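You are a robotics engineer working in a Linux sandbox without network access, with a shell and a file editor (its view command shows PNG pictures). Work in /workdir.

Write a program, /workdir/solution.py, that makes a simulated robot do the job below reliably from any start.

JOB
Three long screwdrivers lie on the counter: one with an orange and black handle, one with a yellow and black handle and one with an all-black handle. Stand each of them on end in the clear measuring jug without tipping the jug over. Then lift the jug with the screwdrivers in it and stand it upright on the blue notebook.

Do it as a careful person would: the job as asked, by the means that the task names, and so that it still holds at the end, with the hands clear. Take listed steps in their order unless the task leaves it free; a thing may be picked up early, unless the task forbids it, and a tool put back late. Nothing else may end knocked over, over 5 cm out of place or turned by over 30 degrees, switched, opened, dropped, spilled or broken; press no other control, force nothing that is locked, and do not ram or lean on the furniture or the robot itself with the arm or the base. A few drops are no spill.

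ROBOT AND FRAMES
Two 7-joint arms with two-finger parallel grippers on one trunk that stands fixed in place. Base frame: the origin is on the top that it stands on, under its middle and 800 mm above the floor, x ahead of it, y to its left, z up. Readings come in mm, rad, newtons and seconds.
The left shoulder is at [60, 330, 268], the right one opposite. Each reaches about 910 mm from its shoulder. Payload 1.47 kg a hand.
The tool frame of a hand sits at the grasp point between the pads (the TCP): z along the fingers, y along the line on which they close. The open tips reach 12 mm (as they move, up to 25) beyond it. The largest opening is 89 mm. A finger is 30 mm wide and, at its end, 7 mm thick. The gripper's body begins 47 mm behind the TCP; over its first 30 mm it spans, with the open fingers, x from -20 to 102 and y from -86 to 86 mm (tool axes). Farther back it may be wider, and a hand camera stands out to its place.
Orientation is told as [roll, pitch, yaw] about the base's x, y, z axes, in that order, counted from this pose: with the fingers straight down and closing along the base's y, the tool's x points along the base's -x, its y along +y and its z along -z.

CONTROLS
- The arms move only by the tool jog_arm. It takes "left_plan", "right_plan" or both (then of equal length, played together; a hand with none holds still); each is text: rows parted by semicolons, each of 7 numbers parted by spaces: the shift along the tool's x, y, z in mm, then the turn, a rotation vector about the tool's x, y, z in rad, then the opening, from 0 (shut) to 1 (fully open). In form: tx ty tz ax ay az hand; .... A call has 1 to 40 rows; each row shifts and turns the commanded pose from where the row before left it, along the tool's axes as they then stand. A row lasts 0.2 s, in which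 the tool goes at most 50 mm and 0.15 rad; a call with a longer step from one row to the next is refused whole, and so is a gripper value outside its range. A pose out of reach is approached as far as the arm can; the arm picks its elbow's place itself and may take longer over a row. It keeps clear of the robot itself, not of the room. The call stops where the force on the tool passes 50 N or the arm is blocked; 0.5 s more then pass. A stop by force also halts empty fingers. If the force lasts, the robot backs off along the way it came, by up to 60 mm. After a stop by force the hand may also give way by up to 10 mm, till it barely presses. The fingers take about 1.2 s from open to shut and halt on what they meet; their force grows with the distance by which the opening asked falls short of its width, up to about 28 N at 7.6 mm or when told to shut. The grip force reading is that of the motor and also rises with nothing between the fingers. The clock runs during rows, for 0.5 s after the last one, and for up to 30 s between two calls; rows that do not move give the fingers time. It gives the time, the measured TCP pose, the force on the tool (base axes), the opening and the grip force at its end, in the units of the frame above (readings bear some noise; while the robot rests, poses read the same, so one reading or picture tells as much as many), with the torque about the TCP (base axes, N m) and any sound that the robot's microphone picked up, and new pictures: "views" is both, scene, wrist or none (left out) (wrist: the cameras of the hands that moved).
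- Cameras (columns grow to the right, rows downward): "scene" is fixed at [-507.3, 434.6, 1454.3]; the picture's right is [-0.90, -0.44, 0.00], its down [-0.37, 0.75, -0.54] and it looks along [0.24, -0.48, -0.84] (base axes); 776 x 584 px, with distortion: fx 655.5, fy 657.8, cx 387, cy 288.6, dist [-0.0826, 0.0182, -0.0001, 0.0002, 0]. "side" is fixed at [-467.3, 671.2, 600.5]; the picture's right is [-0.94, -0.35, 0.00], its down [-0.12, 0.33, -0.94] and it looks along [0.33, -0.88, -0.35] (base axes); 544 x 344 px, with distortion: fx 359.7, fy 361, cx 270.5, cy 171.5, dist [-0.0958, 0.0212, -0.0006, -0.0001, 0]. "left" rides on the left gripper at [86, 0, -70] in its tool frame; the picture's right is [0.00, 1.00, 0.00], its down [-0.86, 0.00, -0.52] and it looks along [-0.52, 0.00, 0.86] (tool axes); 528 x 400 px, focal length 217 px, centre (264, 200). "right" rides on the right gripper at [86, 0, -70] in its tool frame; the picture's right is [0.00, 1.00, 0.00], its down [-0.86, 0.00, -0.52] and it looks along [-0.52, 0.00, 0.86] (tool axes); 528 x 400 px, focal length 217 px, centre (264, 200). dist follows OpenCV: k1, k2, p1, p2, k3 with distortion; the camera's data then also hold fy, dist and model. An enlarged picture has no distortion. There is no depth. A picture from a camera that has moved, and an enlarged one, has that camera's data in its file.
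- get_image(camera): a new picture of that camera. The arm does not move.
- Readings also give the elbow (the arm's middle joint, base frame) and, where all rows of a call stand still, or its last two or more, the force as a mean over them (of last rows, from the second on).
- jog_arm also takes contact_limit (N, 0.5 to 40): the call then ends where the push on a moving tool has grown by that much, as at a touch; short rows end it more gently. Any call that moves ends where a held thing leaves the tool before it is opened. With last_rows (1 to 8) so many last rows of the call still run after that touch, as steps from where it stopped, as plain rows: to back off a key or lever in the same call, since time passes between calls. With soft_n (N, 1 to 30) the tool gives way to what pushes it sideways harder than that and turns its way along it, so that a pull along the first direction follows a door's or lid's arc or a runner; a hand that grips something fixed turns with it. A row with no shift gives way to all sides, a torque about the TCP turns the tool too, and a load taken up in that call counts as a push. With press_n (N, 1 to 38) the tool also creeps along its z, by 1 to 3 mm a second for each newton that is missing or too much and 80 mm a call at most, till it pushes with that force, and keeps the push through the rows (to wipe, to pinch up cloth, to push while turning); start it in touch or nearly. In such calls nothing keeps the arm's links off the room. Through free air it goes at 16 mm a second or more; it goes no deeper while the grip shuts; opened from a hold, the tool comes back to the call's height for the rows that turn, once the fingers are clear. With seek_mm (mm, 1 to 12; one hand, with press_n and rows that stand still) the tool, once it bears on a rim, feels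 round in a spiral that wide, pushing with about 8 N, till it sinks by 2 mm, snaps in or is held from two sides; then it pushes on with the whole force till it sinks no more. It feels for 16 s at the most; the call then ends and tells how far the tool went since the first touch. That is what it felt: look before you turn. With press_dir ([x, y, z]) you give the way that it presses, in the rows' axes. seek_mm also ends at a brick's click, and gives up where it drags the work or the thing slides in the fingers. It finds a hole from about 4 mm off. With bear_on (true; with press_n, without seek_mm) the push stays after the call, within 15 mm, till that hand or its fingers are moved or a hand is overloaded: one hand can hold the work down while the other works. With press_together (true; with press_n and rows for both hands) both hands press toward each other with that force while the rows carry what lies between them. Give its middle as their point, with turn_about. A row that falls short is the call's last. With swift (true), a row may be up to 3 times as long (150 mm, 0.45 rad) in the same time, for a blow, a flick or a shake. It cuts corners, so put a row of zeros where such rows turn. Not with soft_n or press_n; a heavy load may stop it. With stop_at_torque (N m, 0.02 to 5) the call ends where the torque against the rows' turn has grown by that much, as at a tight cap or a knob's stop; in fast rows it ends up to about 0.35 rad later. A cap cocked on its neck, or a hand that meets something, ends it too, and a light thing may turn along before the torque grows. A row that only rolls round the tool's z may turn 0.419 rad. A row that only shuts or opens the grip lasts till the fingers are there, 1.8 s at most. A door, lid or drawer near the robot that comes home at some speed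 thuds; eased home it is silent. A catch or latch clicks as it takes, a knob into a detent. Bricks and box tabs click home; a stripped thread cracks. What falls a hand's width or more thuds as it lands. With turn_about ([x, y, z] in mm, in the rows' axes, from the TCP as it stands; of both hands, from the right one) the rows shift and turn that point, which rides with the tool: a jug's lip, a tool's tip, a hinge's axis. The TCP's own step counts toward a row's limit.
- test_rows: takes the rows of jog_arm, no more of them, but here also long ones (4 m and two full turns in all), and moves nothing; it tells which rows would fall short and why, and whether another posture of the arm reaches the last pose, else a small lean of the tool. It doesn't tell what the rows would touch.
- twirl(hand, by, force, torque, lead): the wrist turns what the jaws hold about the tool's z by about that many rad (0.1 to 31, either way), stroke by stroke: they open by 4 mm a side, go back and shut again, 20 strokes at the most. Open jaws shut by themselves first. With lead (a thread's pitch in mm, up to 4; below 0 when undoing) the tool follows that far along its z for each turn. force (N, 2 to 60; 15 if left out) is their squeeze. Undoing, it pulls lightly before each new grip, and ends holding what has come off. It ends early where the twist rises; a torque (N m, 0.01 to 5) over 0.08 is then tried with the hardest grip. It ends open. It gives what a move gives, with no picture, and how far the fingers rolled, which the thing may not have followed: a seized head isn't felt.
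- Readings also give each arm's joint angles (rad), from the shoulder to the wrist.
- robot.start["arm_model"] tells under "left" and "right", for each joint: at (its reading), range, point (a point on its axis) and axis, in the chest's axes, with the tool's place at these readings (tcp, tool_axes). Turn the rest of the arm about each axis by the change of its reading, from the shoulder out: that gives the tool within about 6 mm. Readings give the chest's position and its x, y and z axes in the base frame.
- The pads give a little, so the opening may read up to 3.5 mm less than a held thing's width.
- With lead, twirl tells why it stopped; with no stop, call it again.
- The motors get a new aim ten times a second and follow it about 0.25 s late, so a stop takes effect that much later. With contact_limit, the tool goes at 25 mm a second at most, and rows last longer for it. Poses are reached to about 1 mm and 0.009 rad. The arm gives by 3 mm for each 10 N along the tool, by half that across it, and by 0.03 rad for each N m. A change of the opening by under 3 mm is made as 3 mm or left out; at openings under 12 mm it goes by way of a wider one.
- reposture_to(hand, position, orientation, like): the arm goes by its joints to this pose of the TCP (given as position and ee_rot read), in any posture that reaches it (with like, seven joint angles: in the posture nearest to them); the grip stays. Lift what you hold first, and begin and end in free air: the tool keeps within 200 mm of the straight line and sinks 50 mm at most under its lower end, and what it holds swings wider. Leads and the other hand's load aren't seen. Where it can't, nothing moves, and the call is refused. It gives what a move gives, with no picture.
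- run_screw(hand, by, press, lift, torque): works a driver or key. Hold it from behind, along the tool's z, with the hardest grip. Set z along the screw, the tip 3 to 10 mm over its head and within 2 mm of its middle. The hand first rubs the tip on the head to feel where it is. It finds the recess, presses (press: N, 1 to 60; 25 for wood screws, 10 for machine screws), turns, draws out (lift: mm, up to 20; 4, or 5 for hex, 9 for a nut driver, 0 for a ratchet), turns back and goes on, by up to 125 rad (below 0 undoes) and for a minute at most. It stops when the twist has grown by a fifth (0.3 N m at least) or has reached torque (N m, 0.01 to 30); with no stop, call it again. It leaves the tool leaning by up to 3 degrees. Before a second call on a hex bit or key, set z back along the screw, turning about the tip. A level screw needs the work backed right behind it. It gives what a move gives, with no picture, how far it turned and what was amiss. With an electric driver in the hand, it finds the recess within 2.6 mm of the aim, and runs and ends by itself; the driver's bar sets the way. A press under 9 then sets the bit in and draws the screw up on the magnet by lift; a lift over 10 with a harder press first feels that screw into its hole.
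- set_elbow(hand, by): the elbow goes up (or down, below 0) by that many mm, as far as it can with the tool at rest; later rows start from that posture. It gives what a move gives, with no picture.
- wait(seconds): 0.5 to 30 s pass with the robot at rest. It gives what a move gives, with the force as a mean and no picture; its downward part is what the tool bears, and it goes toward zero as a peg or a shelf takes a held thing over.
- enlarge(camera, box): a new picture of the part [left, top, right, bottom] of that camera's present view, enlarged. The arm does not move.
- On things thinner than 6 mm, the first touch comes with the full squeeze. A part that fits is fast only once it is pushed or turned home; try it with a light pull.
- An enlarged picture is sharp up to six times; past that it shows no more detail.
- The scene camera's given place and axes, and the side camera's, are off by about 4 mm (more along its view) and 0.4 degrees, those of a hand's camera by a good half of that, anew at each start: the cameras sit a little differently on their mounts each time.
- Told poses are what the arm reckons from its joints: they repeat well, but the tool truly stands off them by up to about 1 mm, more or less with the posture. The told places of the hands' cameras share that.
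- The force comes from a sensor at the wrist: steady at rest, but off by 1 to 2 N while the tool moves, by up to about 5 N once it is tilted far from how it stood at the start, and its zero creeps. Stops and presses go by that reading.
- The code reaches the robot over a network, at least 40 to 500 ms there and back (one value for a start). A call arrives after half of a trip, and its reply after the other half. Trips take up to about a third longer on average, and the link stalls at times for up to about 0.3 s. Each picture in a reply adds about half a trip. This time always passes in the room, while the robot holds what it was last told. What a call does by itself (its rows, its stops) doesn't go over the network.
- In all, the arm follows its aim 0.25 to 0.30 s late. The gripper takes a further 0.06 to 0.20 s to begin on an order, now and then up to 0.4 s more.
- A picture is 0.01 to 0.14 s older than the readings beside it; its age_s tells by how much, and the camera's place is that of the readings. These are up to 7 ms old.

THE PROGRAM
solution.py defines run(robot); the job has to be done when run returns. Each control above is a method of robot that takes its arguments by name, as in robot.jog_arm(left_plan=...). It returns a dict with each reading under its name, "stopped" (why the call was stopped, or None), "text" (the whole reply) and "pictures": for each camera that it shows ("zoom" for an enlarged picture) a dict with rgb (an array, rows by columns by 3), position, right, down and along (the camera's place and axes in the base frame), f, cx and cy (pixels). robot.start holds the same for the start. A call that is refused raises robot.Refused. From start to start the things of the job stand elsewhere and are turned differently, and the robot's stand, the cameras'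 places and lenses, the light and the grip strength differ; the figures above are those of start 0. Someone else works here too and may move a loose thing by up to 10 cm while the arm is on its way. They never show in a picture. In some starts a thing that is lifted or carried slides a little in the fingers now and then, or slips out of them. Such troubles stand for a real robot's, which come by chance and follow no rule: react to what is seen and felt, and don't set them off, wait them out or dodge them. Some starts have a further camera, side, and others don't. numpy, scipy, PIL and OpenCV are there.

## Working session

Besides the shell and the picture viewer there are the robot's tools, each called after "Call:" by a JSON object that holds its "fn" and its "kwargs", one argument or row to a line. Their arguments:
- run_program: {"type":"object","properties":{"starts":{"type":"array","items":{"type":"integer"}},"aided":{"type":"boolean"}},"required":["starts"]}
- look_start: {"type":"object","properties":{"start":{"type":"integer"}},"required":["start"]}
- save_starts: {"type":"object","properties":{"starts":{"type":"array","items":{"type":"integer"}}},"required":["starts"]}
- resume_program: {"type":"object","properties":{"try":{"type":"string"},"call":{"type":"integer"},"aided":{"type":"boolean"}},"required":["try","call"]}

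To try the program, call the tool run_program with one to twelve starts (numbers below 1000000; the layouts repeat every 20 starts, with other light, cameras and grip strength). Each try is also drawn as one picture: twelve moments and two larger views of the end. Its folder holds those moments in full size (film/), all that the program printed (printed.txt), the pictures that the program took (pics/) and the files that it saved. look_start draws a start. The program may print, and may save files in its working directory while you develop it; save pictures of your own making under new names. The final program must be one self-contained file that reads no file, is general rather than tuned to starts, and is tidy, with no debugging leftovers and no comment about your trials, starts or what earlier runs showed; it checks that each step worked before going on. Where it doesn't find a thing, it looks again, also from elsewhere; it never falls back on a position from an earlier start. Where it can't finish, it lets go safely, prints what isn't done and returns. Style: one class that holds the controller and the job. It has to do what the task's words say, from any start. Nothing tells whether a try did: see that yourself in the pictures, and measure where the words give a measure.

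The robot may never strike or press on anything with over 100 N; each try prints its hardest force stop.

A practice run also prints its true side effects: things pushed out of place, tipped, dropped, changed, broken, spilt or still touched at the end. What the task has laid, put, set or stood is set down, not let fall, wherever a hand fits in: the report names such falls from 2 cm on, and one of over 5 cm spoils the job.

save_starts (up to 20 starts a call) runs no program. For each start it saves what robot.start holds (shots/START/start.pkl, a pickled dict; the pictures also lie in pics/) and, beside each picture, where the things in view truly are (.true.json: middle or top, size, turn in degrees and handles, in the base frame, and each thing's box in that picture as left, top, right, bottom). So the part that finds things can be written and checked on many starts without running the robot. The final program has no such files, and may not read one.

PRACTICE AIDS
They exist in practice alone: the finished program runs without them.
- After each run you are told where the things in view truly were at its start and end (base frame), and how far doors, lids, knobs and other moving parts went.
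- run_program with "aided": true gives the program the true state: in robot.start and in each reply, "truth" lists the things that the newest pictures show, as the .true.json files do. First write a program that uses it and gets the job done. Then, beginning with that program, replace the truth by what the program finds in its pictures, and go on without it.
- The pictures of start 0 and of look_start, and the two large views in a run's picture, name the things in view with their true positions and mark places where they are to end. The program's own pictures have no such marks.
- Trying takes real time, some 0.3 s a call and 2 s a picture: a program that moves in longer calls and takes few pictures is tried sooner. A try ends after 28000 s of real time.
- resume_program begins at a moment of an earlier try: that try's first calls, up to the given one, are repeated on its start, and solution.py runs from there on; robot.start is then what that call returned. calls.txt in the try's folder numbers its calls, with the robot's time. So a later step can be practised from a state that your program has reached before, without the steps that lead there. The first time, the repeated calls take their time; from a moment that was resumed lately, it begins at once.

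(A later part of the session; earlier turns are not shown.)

Call:
{"fn": "run_program", "kwargs": {
  "starts": [22,25,28,29,30,31,33,34,35,37,38,39],
  "aided": true
}}

```text
start 22: the program ran to its end; ended at 299 s after 131 calls; force stops 0; side effects: none; picture: runs/017_start22/film.png
truly, at the start (base frame, mm): cross screwdriver middle [297.0, 206.0, 15.0], turned -118.0 degrees; measuring jug middle [499.0, 348.0, 73.0], turned -81.0 degrees; flat screwdriver middle [300.0, 340.0, 15.0], turned 180.0 degrees; nut driver middle [185.0, 444.0, 15.0], turned -172.0 degrees; notebook middle [503.0, 697.0, 7.0], turned 82.0 degrees; 60 watt test bulb middle [480.0, 100.0, 96.0], turned -180.0 degrees; shut inverter's cover screw middle [439.0, -190.0, 146.0], turned -90.0 degrees; test lamp middle [480.0, 100.0, 34.0], turned -180.0 degrees; counter test board fuse middle [610.0, 162.0, 70.0], turned -90.0 degrees; shut inverter's cover screw middle [209.0, -190.0, 146.0], turned -90.0 degrees; test lamp's white plug middle [211.0, 39.0, 19.0], turned -35.0 degrees; test lamp cord middle [190.0, 97.0, 24.0]; shut inverter's mains plug middle [210.0, -71.0, 19.0], turned 173.0 degrees; left counter socket switch middle [671.0, 85.0, 58.0], turned to -11.0 degrees (shut -11.0, open 11.0); right counter socket switch middle [671.0, 8.0, 58.0], turned to -11.0 degrees (shut -11.0, open 11.0); shut inverter power switch middle [171.0, -230.0, 109.0], turned to -11.0 degrees (shut -11.0, open 11.0)
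truly, at the end (base frame, mm): cross screwdriver middle [478.0, 681.0, 115.0], turned 60.0 degrees; measuring jug middle [511.0, 683.0, 86.0], turned -82.0 degrees; flat screwdriver middle [504.0, 740.0, 119.0], turned -55.0 degrees; nut driver middle [525.0, 665.0, 132.0], turned 110.0 degrees; notebook middle [503.0, 697.0, 7.0], turned 82.0 degrees; shut inverter's cover middle [324.0, -320.0, 88.0], turned -90.0 degrees; shut inverter's cover screw middle [439.0, -190.0, 146.0], turned -90.0 degrees; shut inverter fuse cap middle [478.0, -420.0, 83.0], turned -90.0 degrees; shut inverter's cover screw middle [209.0, -190.0, 146.0], turned -90.0 degrees; shut inverter middle [340.0, -320.0, 76.0], turned -90.0 degrees; shut inverter charge rate switch middle [171.0, -410.0, 109.0], turned to -11.0 degrees (shut -11.0, open 11.0); shut inverter power switch middle [171.0, -230.0, 109.0], turned to -11.0 degrees (shut -11.0, open 11.0); pen middle [660.0, 430.0, 5.0], turned -10.0 degrees; black wing nut middle [370.0, -692.0, 229.0], turned -90.0 degrees; shut inverter's red lead middle [444.0, -468.0, 9.0]; red wing nut middle [270.0, -692.0, 229.0], turned -90.0 degrees
truly, parts that move: left counter socket switch turns from -11 (shut) to 11 (open) degrees: -11 at the start, -11 to -11 on the way, -11 at the end; right counter socket switch turns from -11 (shut) to 11 (open) degrees: -11 at the start, -11 to -11 on the way, -11 at the end; shut inverter power switch turns from -11 (shut) to 11 (open) degrees: -11 at the start, -11 to -11 on the way, -11 at the end; shut inverter charge rate switch turns from -11 (shut) to 11 (open) degrees: -11 at the start, -11 to -11 on the way, -11 at the end; screwdriver drawer slides from 0 (shut) to 360 (open) mm: 0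 at the start, 0 to 0 on the way, 0 at the end
Done.
calls 131 clock 290.3 real 601

start 25: the program ran to its end; ended at 343 s after 150 calls; force stops 0; side effects: none; picture: runs/017_start25/film.png
truly, at the start (base frame, mm): cross screwdriver middle [-292.0, -93.0, 17.0], turned 177.0 degrees; measuring jug middle [-520.0, -355.0, 73.0], turned 90.0 degrees; flat screwdriver middle [-118.0, -289.0, 15.0], turned 13.0 degrees; nut driver middle [-300.0, -658.0, 15.0], turned -90.0 degrees; notebook middle [-571.0, -647.0, 7.0], turned 59.0 degrees
truly, at the end (base frame, mm): cross screwdriver middle [-558.0, -680.0, 117.0], turned 98.0 degrees; measuring jug middle [-571.0, -629.0, 86.0], turned 89.0 degrees; flat screwdriver middle [-577.0, -658.0, 115.0], turned 35.0 degrees; nut driver middle [-590.0, -628.0, 123.0], turned 17.0 degrees; notebook middle [-571.0, -647.0, 7.0], turned 59.0 degrees; pen middle [-660.0, -380.0, 5.0], turned 170.0 degrees
truly, parts that move: left counter socket switch turns from -11 (shut) to 11 (open) degrees: -11 at the start, -11 to -11 on the way, -11 at the end; right counter socket switch turns from -11 (shut) to 11 (open) degrees: -11 at the start, -11 to -11 on the way, -11 at the end
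Setback: the fingers meet the jug's rim.
Done.
calls 150 clock 335.8 real 669

start 28: the program ran to its end; ended at 338 s after 157 calls; force stops 0; side effects: none; picture: runs/017_start28/film.png
truly, at the start (base frame, mm): cross screwdriver middle [286.0, 159.0, 16.0], turned 27.0 degrees; measuring jug middle [469.0, 537.0, 73.0], turned -4.0 degrees; flat screwdriver middle [402.0, 324.0, 15.0], turned -4.0 degrees; nut driver middle [264.0, 481.0, 15.0], turned -43.0 degrees; notebook middle [660.0, 620.0, 7.0], turned -2.0 degrees; 60 watt test bulb middle [480.0, 100.0, 96.0], turned 180.0 degrees; shut inverter's cover screw middle [439.0, -190.0, 146.0], turned -90.0 degrees; test lamp middle [480.0, 100.0, 34.0], turned 180.0 degrees; counter test board fuse middle [610.0, 162.0, 70.0], turned -90.0 degrees; right counter socket switch middle [671.0, 8.0, 58.0], turned to -11.0 degrees (shut -11.0, open 11.0); left counter socket switch middle [671.0, 85.0, 58.0], turned to -11.0 degrees (shut -11.0, open 11.0); test lamp cord middle [333.0, 84.0, 5.0]; shut inverter's cover screw middle [209.0, -190.0, 146.0], turned -90.0 degrees; test lamp's white plug middle [211.0, 39.0, 19.0], turned -155.0 degrees; shut inverter's mains plug middle [210.0, -71.0, 19.0], turned 173.0 degrees; shut inverter's cover middle [324.0, -320.0, 88.0], turned -90.0 degrees
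truly, at the end (base frame, mm): cross screwdriver middle [669.0, 646.0, 103.0], turned -93.0 degrees; measuring jug middle [640.0, 622.0, 86.0], turned -116.0 degrees; flat screwdriver middle [619.0, 658.0, 121.0], turned 12.0 degrees; nut driver middle [668.0, 618.0, 127.0], turned 142.0 degrees; notebook middle [660.0, 620.0, 7.0], turned -2.0 degrees; red wing nut middle [270.0, -692.0, 229.0], turned -90.0 degrees; black wing nut middle [370.0, -692.0, 229.0], turned -90.0 degrees; orange vent cap of cell 4 middle [278.0, -775.0, 212.0], turned -90.0 degrees; shut inverter's cover screw middle [209.0, -450.0, 146.0], turned -90.0 degrees; orange vent cap of cell 1 middle [362.0, -775.0, 212.0], turned -90.0 degrees; orange vent cap of cell 5 middle [278.0, -830.0, 212.0], turned -90.0 degrees; orange vent cap of cell 2 middle [362.0, -830.0, 212.0], turned -90.0 degrees; shut inverter charge rate switch middle [171.0, -410.0, 109.0], turned to -11.0 degrees (shut -11.0, open 11.0); pen middle [660.0, 430.0, 5.0], turned -10.0 degrees; shut inverter's cover middle [324.0, -320.0, 88.0], turned -90.0 degrees; orange vent cap of cell 6 middle [278.0, -885.0, 212.0], turned -90.0 degrees
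truly, parts that move: right counter socket switch turns from -11 (shut) to 11 (open) degrees: -11 at the start, -11 to -11 on the way, -11 at the end; left counter socket switch turns from -11 (shut) to 11 (open) degrees: -11 at the start, -11 to -11 on the way, -11 at the end; screwdriver drawer slides from 0 (shut) to 360 (open) mm: 0 at the start, 0 to 0 on the way, 0 at the end; shut inverter charge rate switch turns from -11 (shut) to 11 (open) degrees: -11 at the start, -11 to -11 on the way, -11 at the end
Setback: the hand does not get down to the black screwdriver.
Done.
calls 157 clock 331.3 real 711

start 29: the program ran to its end; ended at 488 s after 240 calls; force stops 0; side effects: none; picture: runs/017_start29/film.png
truly, at the start (base frame, mm): cross screwdriver middle [320.0, 170.0, 15.0], turned -180.0 degrees; measuring jug middle [520.0, 355.0, 73.0], turned -90.0 degrees; flat screwdriver middle [300.0, 290.0, 15.0], turned -180.0 degrees; nut driver middle [300.0, 450.0, 15.0], turned -180.0 degrees; notebook middle [660.0, 570.0, 7.0], turned -2.0 degrees; 60 watt test bulb middle [480.0, 50.0, 96.0], turned -180.0 degrees; test lamp middle [480.0, 50.0, 34.0], turned -180.0 degrees; counter test board fuse middle [610.0, 112.0, 70.0], turned -90.0 degrees; test lamp's white plug middle [211.0, -11.0, 19.0], turned -35.0 degrees
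truly, at the end (base frame, mm): cross screwdriver middle [500.0, 347.0, 101.0], turned 58.0 degrees; measuring jug middle [520.0, 355.0, 73.0], turned -90.0 degrees; flat screwdriver middle [538.0, 393.0, 109.0], turned -132.0 degrees; nut driver middle [259.0, 523.0, 13.0], turned 151.0 degrees; notebook middle [660.0, 570.0, 7.0], turned -2.0 degrees; shut inverter's cover screw middle [439.0, -500.0, 146.0], turned -90.0 degrees; shut inverter's cover middle [324.0, -370.0, 88.0], turned -90.0 degrees; shut inverter fuse cap middle [479.0, -470.0, 83.0], turned -90.0 degrees; black wing nut middle [370.0, -742.0, 229.0], turned -90.0 degrees; red wing nut middle [270.0, -742.0, 229.0], turned -90.0 degrees; shut inverter middle [340.0, -370.0, 76.0], turned -90.0 degrees; pen middle [660.0, 380.0, 5.0], turned -10.0 degrees; shut inverter's cover screw middle [210.0, -240.0, 146.0], turned -90.0 degrees; shut inverter's red lead middle [444.0, -518.0, 9.0]; shut inverter's black lead middle [468.0, -534.0, 9.0]; orange vent cap of cell 1 middle [362.0, -825.0, 212.0], turned -90.0 degrees
Setback: stopped (left hand): the held thing left the tool; the commanded pose is now the measured one.
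Setback: the black screwdriver has slipped out.
Setback: the black screwdriver has slipped out.
Setback: the black screwdriver has to be taken anew.
Setback: the black screwdriver has to be taken anew.
Setback: stopped (left hand): the held thing left the tool; the commanded pose is now the measured one.
Setback: the black screwdriver has to be taken anew.
Setback: the black screwdriver has slipped out.
Setback: the black screwdriver has to be taken anew.
Not done: the black screwdriver does not stand in the jug.
Not done: the filled jug has not been seen standing on the notebook.
calls 240 clock 487.9 real 915

start 30: the program ran to its end; ended at 289 s after 132 calls; force stops 0; side effects: none; picture: runs/017_start30/film.png
truly, at the start (base frame, mm): cross screwdriver middle [314.0, 45.0, 15.0], turned -98.0 degrees; measuring jug middle [504.0, 124.0, 73.0], turned -3.0 degrees; flat screwdriver middle [139.0, 156.0, 15.0], turned 36.0 degrees; nut driver middle [370.0, 257.0, 15.0], turned -19.0 degrees; notebook middle [578.0, 476.0, 7.0], turned 51.0 degrees; 60 watt test bulb middle [480.0, -100.0, 96.0], turned 180.0 degrees; counter test board fuse middle [610.0, -38.0, 70.0], turned -90.0 degrees; test lamp middle [480.0, -100.0, 34.0], turned 180.0 degrees; left counter socket switch middle [670.0, -115.0, 58.0], turned to -11.0 degrees (shut -11.0, open 11.0); test lamp cord middle [350.0, -154.0, 5.0]; right counter socket switch middle [670.0, -192.0, 58.0], turned to -11.0 degrees (shut -11.0, open 11.0); steel screw dish middle [660.0, 70.0, 11.0], turned -90.0 degrees
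truly, at the end (base frame, mm): cross screwdriver middle [601.0, 450.0, 119.0], turned 132.0 degrees; measuring jug middle [594.0, 474.0, 86.0], turned -5.0 degrees; flat screwdriver middle [550.0, 445.0, 123.0], turned 19.0 degrees; nut driver middle [543.0, 502.0, 131.0], turned -12.0 degrees; notebook middle [578.0, 476.0, 7.0], turned 51.0 degrees; pen middle [660.0, 230.0, 5.0], turned -10.0 degrees
truly, parts that move: left counter socket switch turns from -11 (shut) to 11 (open) degrees: -11 at the start, -11 to -11 on the way, -11 at the end; right counter socket switch turns from -11 (shut) to 11 (open) degrees: -11 at the start, -11 to -11 on the way, -11 at the end
Done.
calls 132 clock 282.5 real 602

start 31: the program ran to its end; ended at 274 s after 129 calls; force stops 0; side effects: none; picture: runs/017_start31/film.png
truly, at the start (base frame, mm): cross screwdriver middle [227.0, 204.0, 15.0], turned -107.0 degrees; measuring jug middle [446.0, 361.0, 73.0], turned -125.0 degrees; flat screwdriver middle [140.0, 432.0, 15.0], turned 170.0 degrees; nut driver middle [78.0, 591.0, 15.0], turned 138.0 degrees; notebook middle [501.0, 665.0, 7.0], turned 21.0 degrees; 60 watt test bulb middle [480.0, 100.0, 96.0], turned 180.0 degrees; shut inverter's cover screw middle [209.0, -190.0, 146.0], turned -90.0 degrees; test lamp's white plug middle [211.0, 39.0, 19.0], turned -8.0 degrees; test lamp cord middle [332.0, 84.0, 5.0]; shut inverter's mains plug middle [210.0, -71.0, 19.0], turned 173.0 degrees; shut inverter power switch middle [171.0, -230.0, 109.0], turned to -11.0 degrees (shut -11.0, open 11.0); test lamp middle [480.0, 100.0, 34.0], turned 180.0 degrees
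truly, at the end (base frame, mm): cross screwdriver middle [486.0, 665.0, 105.0], turned 24.0 degrees; measuring jug middle [488.0, 649.0, 86.0], turned -124.0 degrees; flat screwdriver middle [526.0, 665.0, 123.0], turned -173.0 degrees; nut driver middle [485.0, 702.0, 132.0], turned 125.0 degrees; notebook middle [501.0, 665.0, 7.0], turned 21.0 degrees; shut inverter's cover middle [324.0, -320.0, 88.0], turned -90.0 degrees; shut inverter's cover screw middle [439.0, -190.0, 146.0], turned -90.0 degrees; shut inverter fuse cap middle [478.0, -420.0, 83.0], turned -90.0 degrees; shut inverter's cover screw middle [209.0, -190.0, 146.0], turned -90.0 degrees; shut inverter middle [340.0, -320.0, 76.0], turned -90.0 degrees; shut inverter power switch middle [171.0, -230.0, 109.0], turned to -11.0 degrees (shut -11.0, open 11.0); black wing nut middle [370.0, -692.0, 229.0], turned -90.0 degrees; shut inverter's red lead middle [444.0, -468.0, 9.0]; red wing nut middle [270.0, -692.0, 229.0], turned -90.0 degrees; shut inverter's mains cord middle [533.0, -235.0, 10.0]; shut inverter's black lead middle [468.0, -484.0, 9.0]
truly, parts that move: shut inverter power switch turns from -11 (shut) to 11 (open) degrees: -11 at the start, -11 to -11 on the way, -11 at the end; left counter socket switch turns from -11 (shut) to 11 (open) degrees: -11 at the start, -11 to -11 on the way, -11 at the end
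Done.
calls 129 clock 267.6 real 619

start 33: the program ran to its end; ended at 349 s after 160 calls; force stops 0; side effects: none; picture: runs/017_start33/film.png
truly, at the start (base frame, mm): cross screwdriver middle [351.0, 155.0, 16.0], turned 100.0 degrees; measuring jug middle [520.0, 405.0, 73.0], turned -90.0 degrees; flat screwdriver middle [314.0, 388.0, 15.0], turned -9.0 degrees; nut driver middle [130.0, 624.0, 15.0], turned -174.0 degrees; notebook middle [515.0, 646.0, 7.0], turned 101.0 degrees; 60 watt test bulb middle [480.0, 100.0, 96.0], turned 180.0 degrees; shut inverter's cover screw middle [209.0, -190.0, 146.0], turned -90.0 degrees; shut inverter's cover screw middle [439.0, -190.0, 146.0], turned -90.0 degrees; test lamp's white plug middle [211.0, 39.0, 19.0], turned -25.0 degrees; test lamp cord middle [344.0, 81.0, 5.0]; shut inverter's mains plug middle [210.0, -71.0, 19.0], turned 173.0 degrees; test lamp middle [480.0, 100.0, 34.0], turned 180.0 degrees
truly, at the end (base frame, mm): cross screwdriver middle [532.0, 667.0, 109.0], turned -74.0 degrees; measuring jug middle [513.0, 633.0, 86.0], turned -90.0 degrees; flat screwdriver middle [504.0, 681.0, 118.0], turned -42.0 degrees; nut driver middle [507.0, 612.0, 131.0], turned 61.0 degrees; notebook middle [515.0, 646.0, 7.0], turned 101.0 degrees; red wing nut middle [270.0, -692.0, 229.0], turned -90.0 degrees; black wing nut middle [370.0, -692.0, 229.0], turned -90.0 degrees; orange vent cap of cell 4 middle [278.0, -775.0, 212.0], turned -90.0 degrees; shut inverter's cover screw middle [209.0, -450.0, 146.0], turned -90.0 degrees; orange vent cap of cell 1 middle [362.0, -775.0, 212.0], turned -90.0 degrees; orange vent cap of cell 2 middle [362.0, -830.0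, 212.0], turned -90.0 degrees; shut inverter's cover middle [324.0, -320.0, 88.0], turned -90.0 degrees; blue test battery middle [320.0, -790.0, 117.0], turned -90.0 degrees; orange vent cap of cell 3 middle [362.0, -885.0, 212.0], turned -90.0 degrees; shut inverter's red lug middle [204.0, -540.0, 5.0], turned 180.0 degrees; shut inverter's black lug middle [204.0, -595.0, 5.0], turned 180.0 degrees
truly, parts that move: shut inverter power switch turns from -11 (shut) to 11 (open) degrees: -11 at the start, -11 to -11 on the way, -11 at the end; left counter socket switch turns from -11 (shut) to 11 (open) degrees: -11 at the start, -11 to -11 on the way, -11 at the end; right counter socket switch turns from -11 (shut) to 11 (open) degrees: -11 at the start, -11 to -11 on the way, -11 at the end; screwdriver drawer slides from 0 (shut) to 360 (open) mm: 0 at the start, 0 to 0 on the way, 0 at the end
Setback: the yellow screwdriver has to be taken anew.
Done.
calls 160 clock 343.8 real 722

start 34: the program ran to its end; ended at 340 s after 156 calls; force stops 0; side effects: none; picture: runs/017_start34/film.png
truly, at the start (base frame, mm): cross screwdriver middle [273.0, 175.0, 19.0], turned -179.0 degrees; measuring jug middle [495.0, 520.0, 73.0], turned -92.0 degrees; flat screwdriver middle [264.0, 287.0, 15.0], turned -170.0 degrees; nut driver middle [347.0, 544.0, 15.0], turned -80.0 degrees; notebook middle [511.0, 708.0, 7.0], turned -92.0 degrees; 60 watt test bulb middle [480.0, 100.0, 96.0], turned 180.0 degrees; shut inverter's cover screw middle [439.0, -190.0, 146.0], turned -90.0 degrees; test lamp cord middle [341.0, 72.0, 7.0]; test lamp middle [480.0, 100.0, 34.0], turned 180.0 degrees; counter test board fuse middle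 [610.0, 162.0, 70.0], turned -90.0 degrees; test lamp's white plug middle [210.0, 39.0, 19.0], turned -162.0 degrees; shut inverter's mains plug middle [210.0, -71.0, 19.0], turned 167.0 degrees; left counter socket switch middle [671.0, 85.0, 58.0], turned to -11.0 degrees (shut -11.0, open 11.0); right counter socket switch middle [671.0, 8.0, 58.0], turned to -11.0 degrees (shut -11.0, open 11.0)
truly, at the end (base frame, mm): cross screwdriver middle [506.0, 688.0, 104.0], turned 65.0 degrees; measuring jug middle [513.0, 679.0, 86.0], turned -94.0 degrees; flat screwdriver middle [534.0, 718.0, 123.0], turned -135.0 degrees; nut driver middle [508.0, 732.0, 126.0], turned -122.0 degrees; notebook middle [511.0, 708.0, 7.0], turned -92.0 degrees; shut inverter's cover middle [324.0, -320.0, 88.0], turned -90.0 degrees; shut inverter's cover screw middle [439.0, -190.0, 146.0], turned -90.0 degrees; shut inverter fuse cap middle [478.0, -420.0, 83.0], turned -90.0 degrees; shut inverter's cover screw middle [209.0, -190.0, 146.0], turned -90.0 degrees; shut inverter middle [340.0, -320.0, 76.0], turned -90.0 degrees; black wing nut middle [370.0, -692.0, 229.0], turned -90.0 degrees; shut inverter's red lead middle [444.0, -468.0, 9.0]; red wing nut middle [270.0, -692.0, 229.0], turned -90.0 degrees; shut inverter's mains cord middle [533.0, -235.0, 10.0]; shut inverter's black lead middle [468.0, -484.0, 9.0]; pen middle [660.0, 430.0, 5.0], turned -10.0 degrees
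truly, parts that move: left counter socket switch turns from -11 (shut) to 11 (open) degrees: -11 at the start, -11 to -11 on the way, -11 at the end; right counter socket switch turns from -11 (shut) to 11 (open) degrees: -11 at the start, -11 to -11 on the way, -11 at the end
Setback: the black screwdriver has to be taken anew.
Done.
calls 156 clock 337.8 real 671

start 35: the program ran to its end; ended at 290 s after 131 calls; force stops 0; side effects: none; picture: runs/017_start35/film.png
truly, at the start (base frame, mm): cross screwdriver middle [289.0, 209.0, 15.0], turned -154.0 degrees; measuring jug middle [520.0, 405.0, 73.0], turned -90.0 degrees; flat screwdriver middle [320.0, 453.0, 15.0], turned -80.0 degrees; nut driver middle [96.0, 494.0, 15.0], turned -36.0 degrees; notebook middle [557.0, 637.0, 7.0], turned 30.0 degrees; 60 watt test bulb middle [480.0, 100.0, 96.0], turned -180.0 degrees; shut inverter's cover screw middle [210.0, -190.0, 146.0], turned -90.0 degrees; shut inverter's cover screw middle [439.0, -190.0, 146.0], turned -90.0 degrees; test lamp's white plug middle [211.0, 39.0, 19.0], turned -35.0 degrees; test lamp cord middle [190.0, 98.0, 24.0]; shut inverter's mains plug middle [211.0, -71.0, 19.0], turned 173.0 degrees; shut inverter power switch middle [171.0, -230.0, 109.0], turned to -11.0 degrees (shut -11.0, open 11.0); test lamp middle [480.0, 100.0, 34.0], turned -180.0 degrees
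truly, at the end (base frame, mm): cross screwdriver middle [567.0, 628.0, 105.0], turned 48.0 degrees; measuring jug middle [562.0, 624.0, 86.0], turned -89.0 degrees; flat screwdriver middle [538.0, 661.0, 118.0], turned -67.0 degrees; nut driver middle [587.0, 663.0, 131.0], turned -147.0 degrees; notebook middle [557.0, 637.0, 7.0], turned 30.0 degrees; red wing nut middle [270.0, -692.0, 229.0], turned -90.0 degrees; black wing nut middle [370.0, -692.0, 229.0], turned -90.0 degrees; orange vent cap of cell 4 middle [278.0, -775.0, 212.0], turned -90.0 degrees; shut inverter's cover screw middle [210.0, -450.0, 146.0], turned -90.0 degrees; orange vent cap of cell 1 middle [362.0, -775.0, 212.0], turned -90.0 degrees; orange vent cap of cell 2 middle [362.0, -830.0, 212.0], turned -90.0 degrees; pen middle [660.0, 430.0, 5.0], turned -10.0 degrees; shut inverter's cover middle [324.0, -320.0, 88.0], turned -90.0 degrees; blue test battery middle [320.0, -790.0, 117.0], turned -90.0 degrees; orange vent cap of cell 3 middle [362.0, -885.0, 212.0], turned -90.0 degrees; shut inverter's red lug middle [204.0, -540.0, 5.0], turned -180.0 degrees
truly, parts that move: shut inverter power switch turns from -11 (shut) to 11 (open) degrees: -11 at the start, -11 to -11 on the way, -11 at the end; left cupboard door turns from 0 (shut) to 105 (open) degrees: 0 at the start, 0 to 0 on the way, 0 at the end; shut inverter charge rate switch turns from -11 (shut) to 11 (open) degrees: -11 at the start, -11 to -11 on the way, -11 at the end; left counter socket switch turns from -11 (shut) to 11 (open) degrees: -11 at the start, -11 to -11 on the way, -11 at the end; right counter socket switch turns from -11 (shut) to 11 (open) degrees: -11 at the start, -11 to -11 on the way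, -11 at the end
Done.
calls 131 clock 282.9 real 626

start 37: the program ran to its end; ended at 613 s after 306 calls; force stops 0; side effects: none; picture: runs/017_start37/film.png
truly, at the start (base frame, mm): cross screwdriver middle [290.0, 147.0, 17.0], turned 3.0 degrees; measuring jug middle [520.0, 405.0, 73.0], turned -90.0 degrees; flat screwdriver middle [334.0, 292.0, 15.0], turned 14.0 degrees; nut driver middle [112.0, 645.0, 15.0], turned -63.0 degrees; notebook middle [575.0, 627.0, 7.0], turned -1.0 degrees; 60 watt test bulb middle [480.0, 100.0, 96.0], turned 180.0 degrees; shut inverter's cover screw middle [439.0, -190.0, 146.0], turned -90.0 degrees; test lamp middle [480.0, 100.0, 34.0], turned 180.0 degrees; test lamp cord middle [335.0, 87.0, 5.0]; counter test board fuse middle [610.0, 162.0, 70.0], turned -90.0 degrees; test lamp's white plug middle [211.0, 39.0, 19.0], turned -106.0 degrees; shut inverter's mains plug middle [210.0, -71.0, 19.0], turned 173.0 degrees; left counter socket switch middle [671.0, 85.0, 58.0], turned to -11.0 degrees (shut -11.0, open 11.0); right counter socket switch middle [671.0, 8.0, 58.0], turned to -11.0 degrees (shut -11.0, open 11.0); shut inverter power switch middle [171.0, -230.0, 109.0], turned to -11.0 degrees (shut -11.0, open 11.0); shut inverter's cover middle [324.0, -320.0, 88.0], turned -90.0 degrees
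truly, at the end (base frame, mm): cross screwdriver middle [536.0, 411.0, 92.0], turned 90.0 degrees; measuring jug middle [520.0, 405.0, 73.0], turned -90.0 degrees; flat screwdriver middle [506.0, 453.0, 110.0], turned -29.0 degrees; nut driver middle [303.0, 406.0, 13.0], turned -88.0 degrees; notebook middle [575.0, 627.0, 7.0], turned -1.0 degrees; red wing nut middle [270.0, -692.0, 229.0], turned -90.0 degrees; orange vent cap of cell 4 middle [278.0, -775.0, 212.0], turned -90.0 degrees; orange vent cap of cell 5 middle [278.0, -830.0, 212.0], turned -90.0 degrees; orange vent cap of cell 1 middle [362.0, -775.0, 212.0], turned -90.0 degrees; shut inverter's cover screw middle [209.0, -450.0, 146.0], turned -90.0 degrees; orange vent cap of cell 2 middle [362.0, -830.0, 212.0], turned -90.0 degrees; orange vent cap of cell 6 middle [278.0, -885.0, 212.0], turned -90.0 degrees; blue test battery middle [320.0, -790.0, 117.0], turned -90.0 degrees; shut inverter charge rate switch middle [171.0, -410.0, 109.0], turned to -11.0 degrees (shut -11.0, open 11.0); pen middle [660.0, 430.0, 5.0], turned -10.0 degrees; shut inverter's black lug middle [204.0, -595.0, 5.0], turned 180.0 degrees
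truly, parts that move: left counter socket switch turns from -11 (shut) to 11 (open) degrees: -11 at the start, -11 to -11 on the way, -11 at the end; right counter socket switch turns from -11 (shut) to 11 (open) degrees: -11 at the start, -11 to -11 on the way, -11 at the end; shut inverter power switch turns from -11 (shut) to 11 (open) degrees: -11 at the start, -11 to -11 on the way, -11 at the end; shut inverter charge rate switch turns from -11 (shut) to 11 (open) degrees: -11 at the start, -11 to -11 on the way, -11 at the end; screwdriver drawer slides from 0 (shut) to 360 (open) mm: 0 at the start, 0 to 0 on the way, 0 at the end
Setback: the yellow screwdriver has to be taken anew.
Setback: the hand does not get down to the yellow screwdriver.
Setback: stopped (left hand): the held thing left the tool; the commanded pose is now the measured one.
Setback: stopped (left hand): the held thing left the tool; the commanded pose is now the measured one.
Setback: the black screwdriver has to be taken anew.
Setback: the black screwdriver has to be taken anew.
Setback: the black screwdriver has to be taken anew.
Setback: the black screwdriver has to be taken anew.
Setback: the black screwdriver has to be taken anew.
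Setback: the black screwdriver has to be taken anew.
Setback: the black screwdriver has to be taken anew.
Not done: the black screwdriver does not stand in the jug.
Not done: the filled jug has not been seen standing on the notebook.
calls 306 clock 612.5 real 1084

start 38: the program ran to its end; ended at 262 s after 122 calls; force stops 0; side effects: none; picture: runs/017_start38/film.png
truly, at the start (base frame, mm): cross screwdriver middle [297.0, -240.0, 16.0], turned 159.0 degrees; measuring jug middle [500.0, 34.0, 73.0], turned 92.0 degrees; flat screwdriver middle [148.0, -120.0, 15.0], turned 175.0 degrees; nut driver middle [355.0, 186.0, 15.0], turned -172.0 degrees; notebook middle [652.0, 281.0, 7.0], turned 5.0 degrees; 60 watt test bulb middle [480.0, -300.0, 96.0], turned 180.0 degrees
truly, at the end (base frame, mm): cross screwdriver middle [632.0, 300.0, 118.0], turned -74.0 degrees; measuring jug middle [651.0, 291.0, 86.0], turned 124.0 degrees; flat screwdriver middle [685.0, 300.0, 124.0], turned -155.0 degrees; nut driver middle [680.0, 244.0, 127.0], turned 129.0 degrees; notebook middle [652.0, 281.0, 7.0], turned 5.0 degrees; pen middle [660.0, 30.0, 5.0], turned -10.0 degrees
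Done.
calls 122 clock 254.9 real 530

start 39: the program ran to its end; ended at 281 s after 128 calls; force stops 0; side effects: none; picture: runs/017_start39/film.png
truly, at the start (base frame, mm): cross screwdriver middle [305.0, 66.0, 11.0], turned 16.0 degrees; measuring jug middle [520.0, 305.0, 73.0], turned -90.0 degrees; flat screwdriver middle [194.0, 190.0, 15.0], turned -167.0 degrees; nut driver middle [194.0, 603.0, 15.0], turned 129.0 degrees; notebook middle [580.0, 567.0, 7.0], turned 80.0 degrees; 60 watt test bulb middle [480.0, 0.0, 96.0], turned 180.0 degrees; test lamp cord middle [337.0, -23.0, 7.0]; test lamp's white plug middle [211.0, -61.0, 19.0], turned 15.0 degrees; test lamp middle [480.0, 0.0, 34.0], turned 180.0 degrees; counter test board fuse middle [610.0, 62.0, 70.0], turned -90.0 degrees; shut inverter's mains plug middle [211.0, -171.0, 19.0], turned 169.0 degrees
truly, at the end (base frame, mm): cross screwdriver middle [555.0, 589.0, 118.0], turned -45.0 degrees; measuring jug middle [576.0, 553.0, 86.0], turned -91.0 degrees; flat screwdriver middle [603.0, 586.0, 123.0], turned -152.0 degrees; nut driver middle [548.0, 541.0, 128.0], turned 44.0 degrees; notebook middle [580.0, 567.0, 7.0], turned 80.0 degrees; shut inverter's cover screw middle [439.0, -550.0, 146.0], turned -90.0 degrees; shut inverter's cover middle [324.0, -420.0, 88.0], turned -90.0 degrees; shut inverter's cover screw middle [439.0, -290.0, 146.0], turned -90.0 degrees; shut inverter fuse cap middle [479.0, -520.0, 83.0], turned -90.0 degrees; shut inverter middle [340.0, -420.0, 76.0], turned -90.0 degrees; shut inverter power switch middle [171.0, -330.0, 109.0], turned to -11.0 degrees (shut -11.0, open 11.0); black wing nut middle [370.0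, -792.0, 229.0], turned -90.0 degrees; red wing nut middle [270.0, -792.0, 229.0], turned -90.0 degrees; shut inverter's red lead middle [444.0, -568.0, 9.0]; shut inverter's black lead middle [468.0, -584.0, 9.0]; pen middle [660.0, 330.0, 5.0], turned -10.0 degrees
truly, parts that move: shut inverter power switch turns from -11 (shut) to 11 (open) degrees: -11 at the start, -11 to -11 on the way, -11 at the end; right counter socket switch turns from -11 (shut) to 11 (open) degrees: -11 at the start, -11 to -11 on the way, -11 at the end; screwdriver drawer slides from 0 (shut) to 360 (open) mm: 0 at the start, 0 to 0 on the way, 0 at the end
Done.
calls 128 clock 274.9 real 628
```

```bash
cd /workdir; grep -n "TASK\|SETBACK\|held \|plan \|STOP\|in jug" runs/017_start29/log.txt | cut -c1-210 | sed -n 30,200p
```

```text
95:TASK handle_driver orange 73
97:   plan look_at 40 [0.4, 0.4, 0.5]
100:   plan pick_up 40 [1.5, 1.9, 2.0]
108:   held 85 0.64 flip +1 slant 72 tip change 4 along -2
109:   plan bring_over_jug 36 [1.5, 1.8, 2.0]
112:   held 88 0.93 flip +1 slant 72 tip change 6 along 1
116:92 jog l lower/glide [484. 336. 184.] gap 33.2 F [-1.6, -0.8, 1.0] T [-0.09, 0.01, -0.11]  rows 30 lim 1.5 STOP stopped in row 18 (left hand): TOUCH now l
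121:   plan look_at 40 [0.6, 0.6, 0.6]
128:   in jug ['yellow', 'orange']
129:TASK handle_driver black 101
131:   plan look_at 40 [0.5, 0.5, 0.8]
134:   plan pick_up 40 [1.3, 1.4, 1.4]
141:112 jog l pick_up/glide [450. 550. 107.] gap 0.0 F [-1.5, 0.8, -0.4] T [-0.1, -0.15, 0.03]  rows 8 lim None STOP stopped in row 8 (left hand): the held thing left the tool; the commanded pose is now the mea
143:SETBACK RuntimeError('the black screwdriver has slipped out')
144:TASK handle_driver black 113
146:   plan look_at 40 [0.6, 0.8, 0.9]
155:   in jug ['yellow', 'orange']
156:   plan look_at 39 [1.1, 1.2, 1.2]
159:   plan look_at 40 [0.7, 1.0, 1.0]
162:   plan pick_up 40 [1.3, 1.4, 1.5]
170:   held 134 0.55 flip +1 slant 72 tip change 21 along -3
171:   held 135 0.56 flip +1 slant 72 tip change 21 along -3
172:   plan lay_down 36 [0.5, 0.7, 0.8]
176:139 jog l lower/glide [324. 564.  44.] gap 29.9 F [-0.4, 0.7, -1.1] T [-0.14, -0.03, 0.05]  rows 20 lim 2 STOP stopped in row 13 (left hand): TOUCH now l
178:141 jog l lower/glide [324. 564.  42.] gap 29.9 F [-0.2, 0.9, -1.5] T [-0.1, -0.1, 0.05]  rows 10 lim 2 STOP stopped in row 3 (left hand): TOUCH now li
181:SETBACK RuntimeError('the black screwdriver has to be taken anew')
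182:TASK handle_driver black 143
184:   plan look_at 40 [0.6, 0.7, 0.9]
187:   plan pick_up 40 [0.8, 0.8, 1.1]
195:   held 155 0.47 flip +1 slant 72 tip change 22 along -4
196:   held 156 0.47 flip +1 slant 72 tip change 17 along -2
197:   plan lay_down 37 [0.3, 0.6, 0.6]
201:160 jog l lower/glide [329. 567.  32.] gap 29.9 F [-0.5, 0.3, 0.5] T [-0.15, -0.08, 0.05]  rows 19 lim 2 STOP stopped in row 19 (left hand): TOUCH now l
205:SETBACK RuntimeError('the black screwdriver has to be taken anew')
206:TASK handle_driver black 163
208:   plan look_at 40 [0.6, 0.7, 0.9]
211:   plan pick_up 40 [0.9, 1.2, 1.3]
219:   held 175 0.48 flip +1 slant 72 tip change 22 along -4
220:   held 176 0.49 flip +1 slant 72 tip change 24 along -4
221:   plan lay_down 36 [0.3, 0.6, 0.6]
222:177 rep l bring_over_jug/lay_down [336. 521. 117.] gap 0.0 F [-0.3, 1.0, -0.4] T [-0.16, -0.02, 0.05]  dq 0.01 STOP stopped (left hand): the held thing left the tool; the commanded pose is now the measured 
223:SETBACK RuntimeError('stopped (left hand): the held thing left the tool; the commanded pose is now the measured one')
224:TASK handle_driver black 177
227:   plan look_at 40 [0.6, 0.7, 0.9]
235:   in jug ['yellow', 'orange']
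236:   plan look_at 40 [0.5, 0.9, 0.9]
239:   plan pick_up 37 [1.3, 1.4, 1.4]
247:   held 195 0.52 flip +1 slant 72 tip change 28 along -3
248:   held 196 0.52 flip +1 slant 72 tip change 29 along -3
249:   plan lay_down 36 [0.6, 0.6, 0.8]
253:200 jog l lower/glide [268. 530.  53.] gap 26.4 F [0.9, 1.5, 0.1] T [-0.17, 0.02, 0.04]  rows 20 lim 2 STOP stopped in row 8 (left hand): TOUCH now li
257:SETBACK RuntimeError('the black screwdriver has to be taken anew')
258:TASK handle_driver black 203
260:   plan look_at 39 [0.4, 0.4, 0.6]
263:   plan pick_up 40 [0.8, 0.8, 1.2]
270:214 jog l pick_up/glide [271. 534. 109.] gap 0.0 F [0.4, 1.7, -1.0] T [-0.27, 0.08, 0.03]  rows 8 lim None STOP stopped in row 8 (left hand): the held thing left the tool; the commanded pose is now the meas
272:SETBACK RuntimeError('the black screwdriver has slipped out')
273:TASK handle_driver black 215
275:   plan look_at 40 [0.9, 1.2, 1.2]
283:   in jug ['yellow', 'orange']
284:   plan look_at 40 [1.0, 1.1, 1.1]
287:   plan pick_up 40 [1.0, 1.3, 1.5]
295:   held 232 0.48 flip +1 slant 72 tip change 30 along -4
296:   held 233 0.49 flip +1 slant 72 tip change 30 along -4
297:   plan lay_down 35 [0.5, 0.6, 0.6]
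301:237 jog l lower/glide [324. 487.  32.] gap 29.9 F [-1.8, 0.4, 1.0] T [-0.17, -0.3, -0.02]  rows 20 lim 2 STOP stopped in row 20 (left hand): TOUCH now l
305:SETBACK RuntimeError('the black screwdriver has to be taken anew')
```

```bash
cd /workdir && cat dev/lg.sh; cat runs/017_start29/printed.txt; ls runs/017_start29 | grep -v pkl; sed -n 1,5p runs/017_start29/calls.txt | cut -c1-200
```

```text
# usage: lg.sh RUNDIR from to   (compact log)
sed -E 's/ T \[[^]]*\]//; s/gap //; s/stopped in row ([0-9]+) \([a-z]+ hand\): TOUCH.*/T\1/; s/ +/ /g; s/\. / /g; s/\.\]/]/g; s/\[ /[/g' /workdir/runs/$1/log.txt | grep -v "^ survey" | awk -v a=$2 -v b=$3 '{ if ($1 ~ /^[0-9]+$/) n=$1; if (n>=a && n<=b) print }' | cut -c1-${4:-150}
Setback: stopped (left hand): the held thing left the tool; the commanded pose is now the measured one.
Setback: the black screwdriver has slipped out.
Setback: the black screwdriver has slipped out.
Setback: the black screwdriver has to be taken anew.
Setback: the black screwdriver has to be taken anew.
Setback: stopped (left hand): the held thing left the tool; the commanded pose is now the measured one.
Setback: the black screwdriver has to be taken anew.
Setback: the black screwdriver has slipped out.
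Setback: the black screwdriver has to be taken anew.
Not done: the black screwdriver does not stand in the jug.
Not done: the filled jug has not been seen standing on the notebook.
calls 240 clock 487.9 real 915
calls.txt
film
film.png
log.txt
pics
printed.txt
solution.py
1 11.1 s reposture_to
2 11.2 s get_image
3 11.5 s get_image
4 16.0 s enlarge
5 16.4 s enlarge
```

```bash
cd /workdir && sed -n 129,181p runs/017_start29/log.txt | cut -c1-200; echo; grep -h "gap" runs/017_start*/log.txt | grep "pick_up/set_opening" | awk '{print $0}' | sed -E 's/.*gap ([0-9.]+).*/\1/' | awk '$1<45' | tr '\n' ' '
```

```text
TASK handle_driver black 101
102 jog l take_hand/set_opening [467. 330. 311.] gap 88.4 F [-0.5, -0.2, 0.5] T [0.03, -0.07, 0.0]  rows 1 lim None 
   plan look_at 40 [0.5, 0.5, 0.8]
103 rep l inspect/look_at [398. 488. 256.] gap 88.4 F [-1.1, -0.1, 0.5] T [-0.01, -0.17, -0.03]  dq 0.01 
   survey 105 ['black', 'notebook'] [black grip [ 0.  1. -1.] tip [  1.  -1. -17.] ] [jug [ 2. -1.] yaw 0 z 0/0 tilt 0] nb [ 1. -4.] [735, 825]
   plan pick_up 40 [1.3, 1.4, 1.4]
106 rep l handle_driver/pick_up [449. 549. 117.] gap 88.4 F [-1.6, 0.6, -0.4] T [-0.07, -0.2, 0.01]  dq 0.06 
107 jog l pick_up/set_opening [449. 549. 117.] gap 62.4 F [-1.6, 0.3, -0.4] T [-0.04, -0.2, 0.0]  rows 1 lim None 
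   lying 108 fine_aim 0.85 [black grip [-5.  1. -1.] tip [ -4.   1. -17.] ] change [ 5. -0.  0.]
109 jog l pick_up/glide [448. 550.  83.] gap 62.4 F [-1.8, 0.7, -0.1] T [-0.08, -0.24, 0.01]  rows 3 lim None 
110 jog l pick_up/glide [450. 549.  33.] gap 62.4 F [-1.8, 0.5, -0.4] T [-0.06, -0.22, 0.01]  rows 13 lim 5 
111 jog l pick_up/set_opening [450. 549.  33.] gap 33.7 F [-2.0, 0.4, 0.3] T [-0.07, -0.23, 0.02]  rows 1 lim None 
112 jog l pick_up/glide [450. 550. 107.] gap 0.0 F [-1.5, 0.8, -0.4] T [-0.1, -0.15, 0.03]  rows 8 lim None STOP stopped in row 8 (left hand): the held thing left the tool; the commanded pose is now t
113 jog l let_go/set_opening [450. 550. 106.] gap 59.7 F [-1.8, 0.7, -0.6] T [-0.09, -0.21, 0.02]  rows 1 lim None 
SETBACK RuntimeError('the black screwdriver has slipped out')
TASK handle_driver black 113
114 jog l take_hand/set_opening [450. 550. 106.] gap 88.4 F [-1.8, 0.6, -0.5] T [-0.07, -0.21, 0.01]  rows 1 lim None 
   plan look_at 40 [0.6, 0.8, 0.9]
115 rep l inspect/look_at [606. 514. 321.] gap 88.4 F [-0.9, -0.5, 0.6] T [0.05, -0.15, -0.04]  dq 0.08 
116 rep l inspect/look_at [560. 321. 312.] gap 88.7 F [-0.7, 0.3, -0.2] T [-0.03, -0.1, -0.02]  dq 0.09 
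   survey 118 ['jug', 'notebook'] [jug [ 2. -1.] yaw 0 z 0/0 tilt 0] nb [ 0. -1.] [735, 825]
   jug 119 inspect_jug 0.81 [ 2. -2.] [jug [0. 1.] yaw 0 z 0/0 tilt 0]
   standing 119 0.68 [orange grip [1. 3. 1.] tip [-7. -3. -1.] ] side -127 lean 17 tip [-1.  1.]
   standing 119 0.62 [yellow grip [-1. -0.  1.] tip [-12.  -6.   5.] ] side 50 lean 15 tip [7. 5.]
   standing 119 0.15 [black grip [-132.  159. -166.] tip [-307.  197.    2.] ] side -4 lean 3 tip [45.  9.]
   jug 120 jug_in_scene 0.55 [ 2. -0.] [jug [-2.  2.] yaw 3 z 0/0 tilt 0]
   in jug ['yellow', 'orange']
   plan look_at 39 [1.1, 1.2, 1.2]
121 rep l inspect/look_at [274. 477. 312.] gap 88.4 F [-0.1, 0.8, -0.5] T [-0.13, -0.01, 0.03]  dq 0.03 
   survey 123 ['black', 'notebook'] [black grip [-2. -1.  0.] tip [  1.  12. -10.] ] [jug [0. 1.] yaw 0 z 0/0 tilt 0] nb [-0.  5.] [745, 825]
   plan look_at 40 [0.7, 1.0, 1.0]
124 rep l inspect/look_at [393. 470. 257.] gap 88.4 F [-1.0, -0.1, 0.5] T [-0.01, -0.16, -0.04]  dq 0.03 
   survey 126 ['black', 'notebook'] [black grip [-2.  1.  0.] tip [  1.  11. -10.] ] [jug [0. 1.] yaw 0 z 0/0 tilt 0] nb [-2. -4.] [745, 825]
   plan pick_up 40 [1.3, 1.4, 1.5]
127 rep l handle_driver/pick_up [440. 525. 116.] gap 88.7 F [-0.8, 0.2, -0.2] T [-0.03, -0.12, 0.01]  dq 0.01 
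128 jog l pick_up/set_opening [440. 525. 117.] gap 61.5 F [-1.2, 0.7, -0.1] T [-0.11, -0.17, 0.02]  rows 1 lim None 
   lying 129 fine_aim 0.91 [black grip [-3.  1.  0.] tip [ -1.  11. -10.] ] change [1. 0. 0.]
130 jog l pick_up/glide [439. 526.  82.] gap 61.5 F [-1.4, 0.5, -0.1] T [-0.08, -0.19, 0.0]  rows 3 lim None 
131 jog l pick_up/glide [441. 526.  31.] gap 61.5 F [-1.1, 0.6, 0.0] T [-0.09, -0.18, 0.01]  rows 13 lim 5 
132 jog l pick_up/set_opening [441. 526.  31.] gap 29.9 F [-1.2, 0.7, 0.6] T [-0.07, -0.18, 0.02]  rows 1 lim None 
133 jog l pick_up/glide [440. 525. 117.] gap 29.9 F [-1.0, 0.5, -1.1] T [-0.1, -0.22, 0.02]  rows 8 lim None 
   held 134 0.55 flip +1 slant 72 tip change 21 along -3
   held 135 0.56 flip +1 slant 72 tip change 21 along -3
   plan lay_down 36 [0.5, 0.7, 0.8]
136 rep l bring_over_jug/lay_down [325. 563. 116.] gap 29.9 F [0.0, 0.9, -1.6] T [-0.11, -0.07, 0.04]  dq 0.01 
137 jog l lay_down/glide [324. 564.  62.] gap 29.9 F [-0.5, 1.1, -1.4] T [-0.12, -0.14, 0.05]  rows 5 lim 4 
138 wait [-0.5, 1.0, -1.4] [-0.11, -0.14, 0.05] [0.3, 0.2, 0.7] [-0.03, 0.04, -0.02]
139 jog l lower/glide [324. 564.  44.] gap 29.9 F [-0.4, 0.7, -1.1] T [-0.14, -0.03, 0.05]  rows 20 lim 2 STOP stopped in row 13 (left hand): TOUCH now l
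140 wait [-0.5, 0.8, -1.0] [-0.13, -0.05, 0.04] [0.4, 0.2, 0.4] [-0.04, 0.06, -0.01]
141 jog l lower/glide [324. 564.  42.] gap 29.9 F [-0.2, 0.9, -1.5] T [-0.1, -0.1, 0.05]  rows 10 lim 2 STOP stopped in row 3 (left hand): TOUCH now li
142 jog l let_go/set_opening [324. 564.  43.] gap 62.1 F [-0.2, 0.8, -0.4] T [-0.14, -0.01, 0.04]  rows 1 lim None 
143 jog l lay_down/glide [324. 564. 116.] gap 62.1 F [-0.3, 1.0, -0.7] T [-0.17, -0.02, 0.05]  rows 3 lim None 
SETBACK RuntimeError('the black screwdriver has to be taken anew')

34.1 34.1 33.7 33.5 33.5 33.5 33.6 33.2 33.9 34.3 34.0 34.3 33.2 33.7 29.9 29.9 29.9 29.9 29.9 29.9 33.6 33.6 33.6 34.0 34.0 33.7 33.7 34.0 33.3 31.8 33.5 33.5 33.5 34.5 33.6 33.6 34.0 34.0 33.6 33.6 33.6 30.0 30.0 29.6 30.0 30.0 30.0 30.0 29.6 33.7 33.7 33.3 33.6 33.6 32.0 
```

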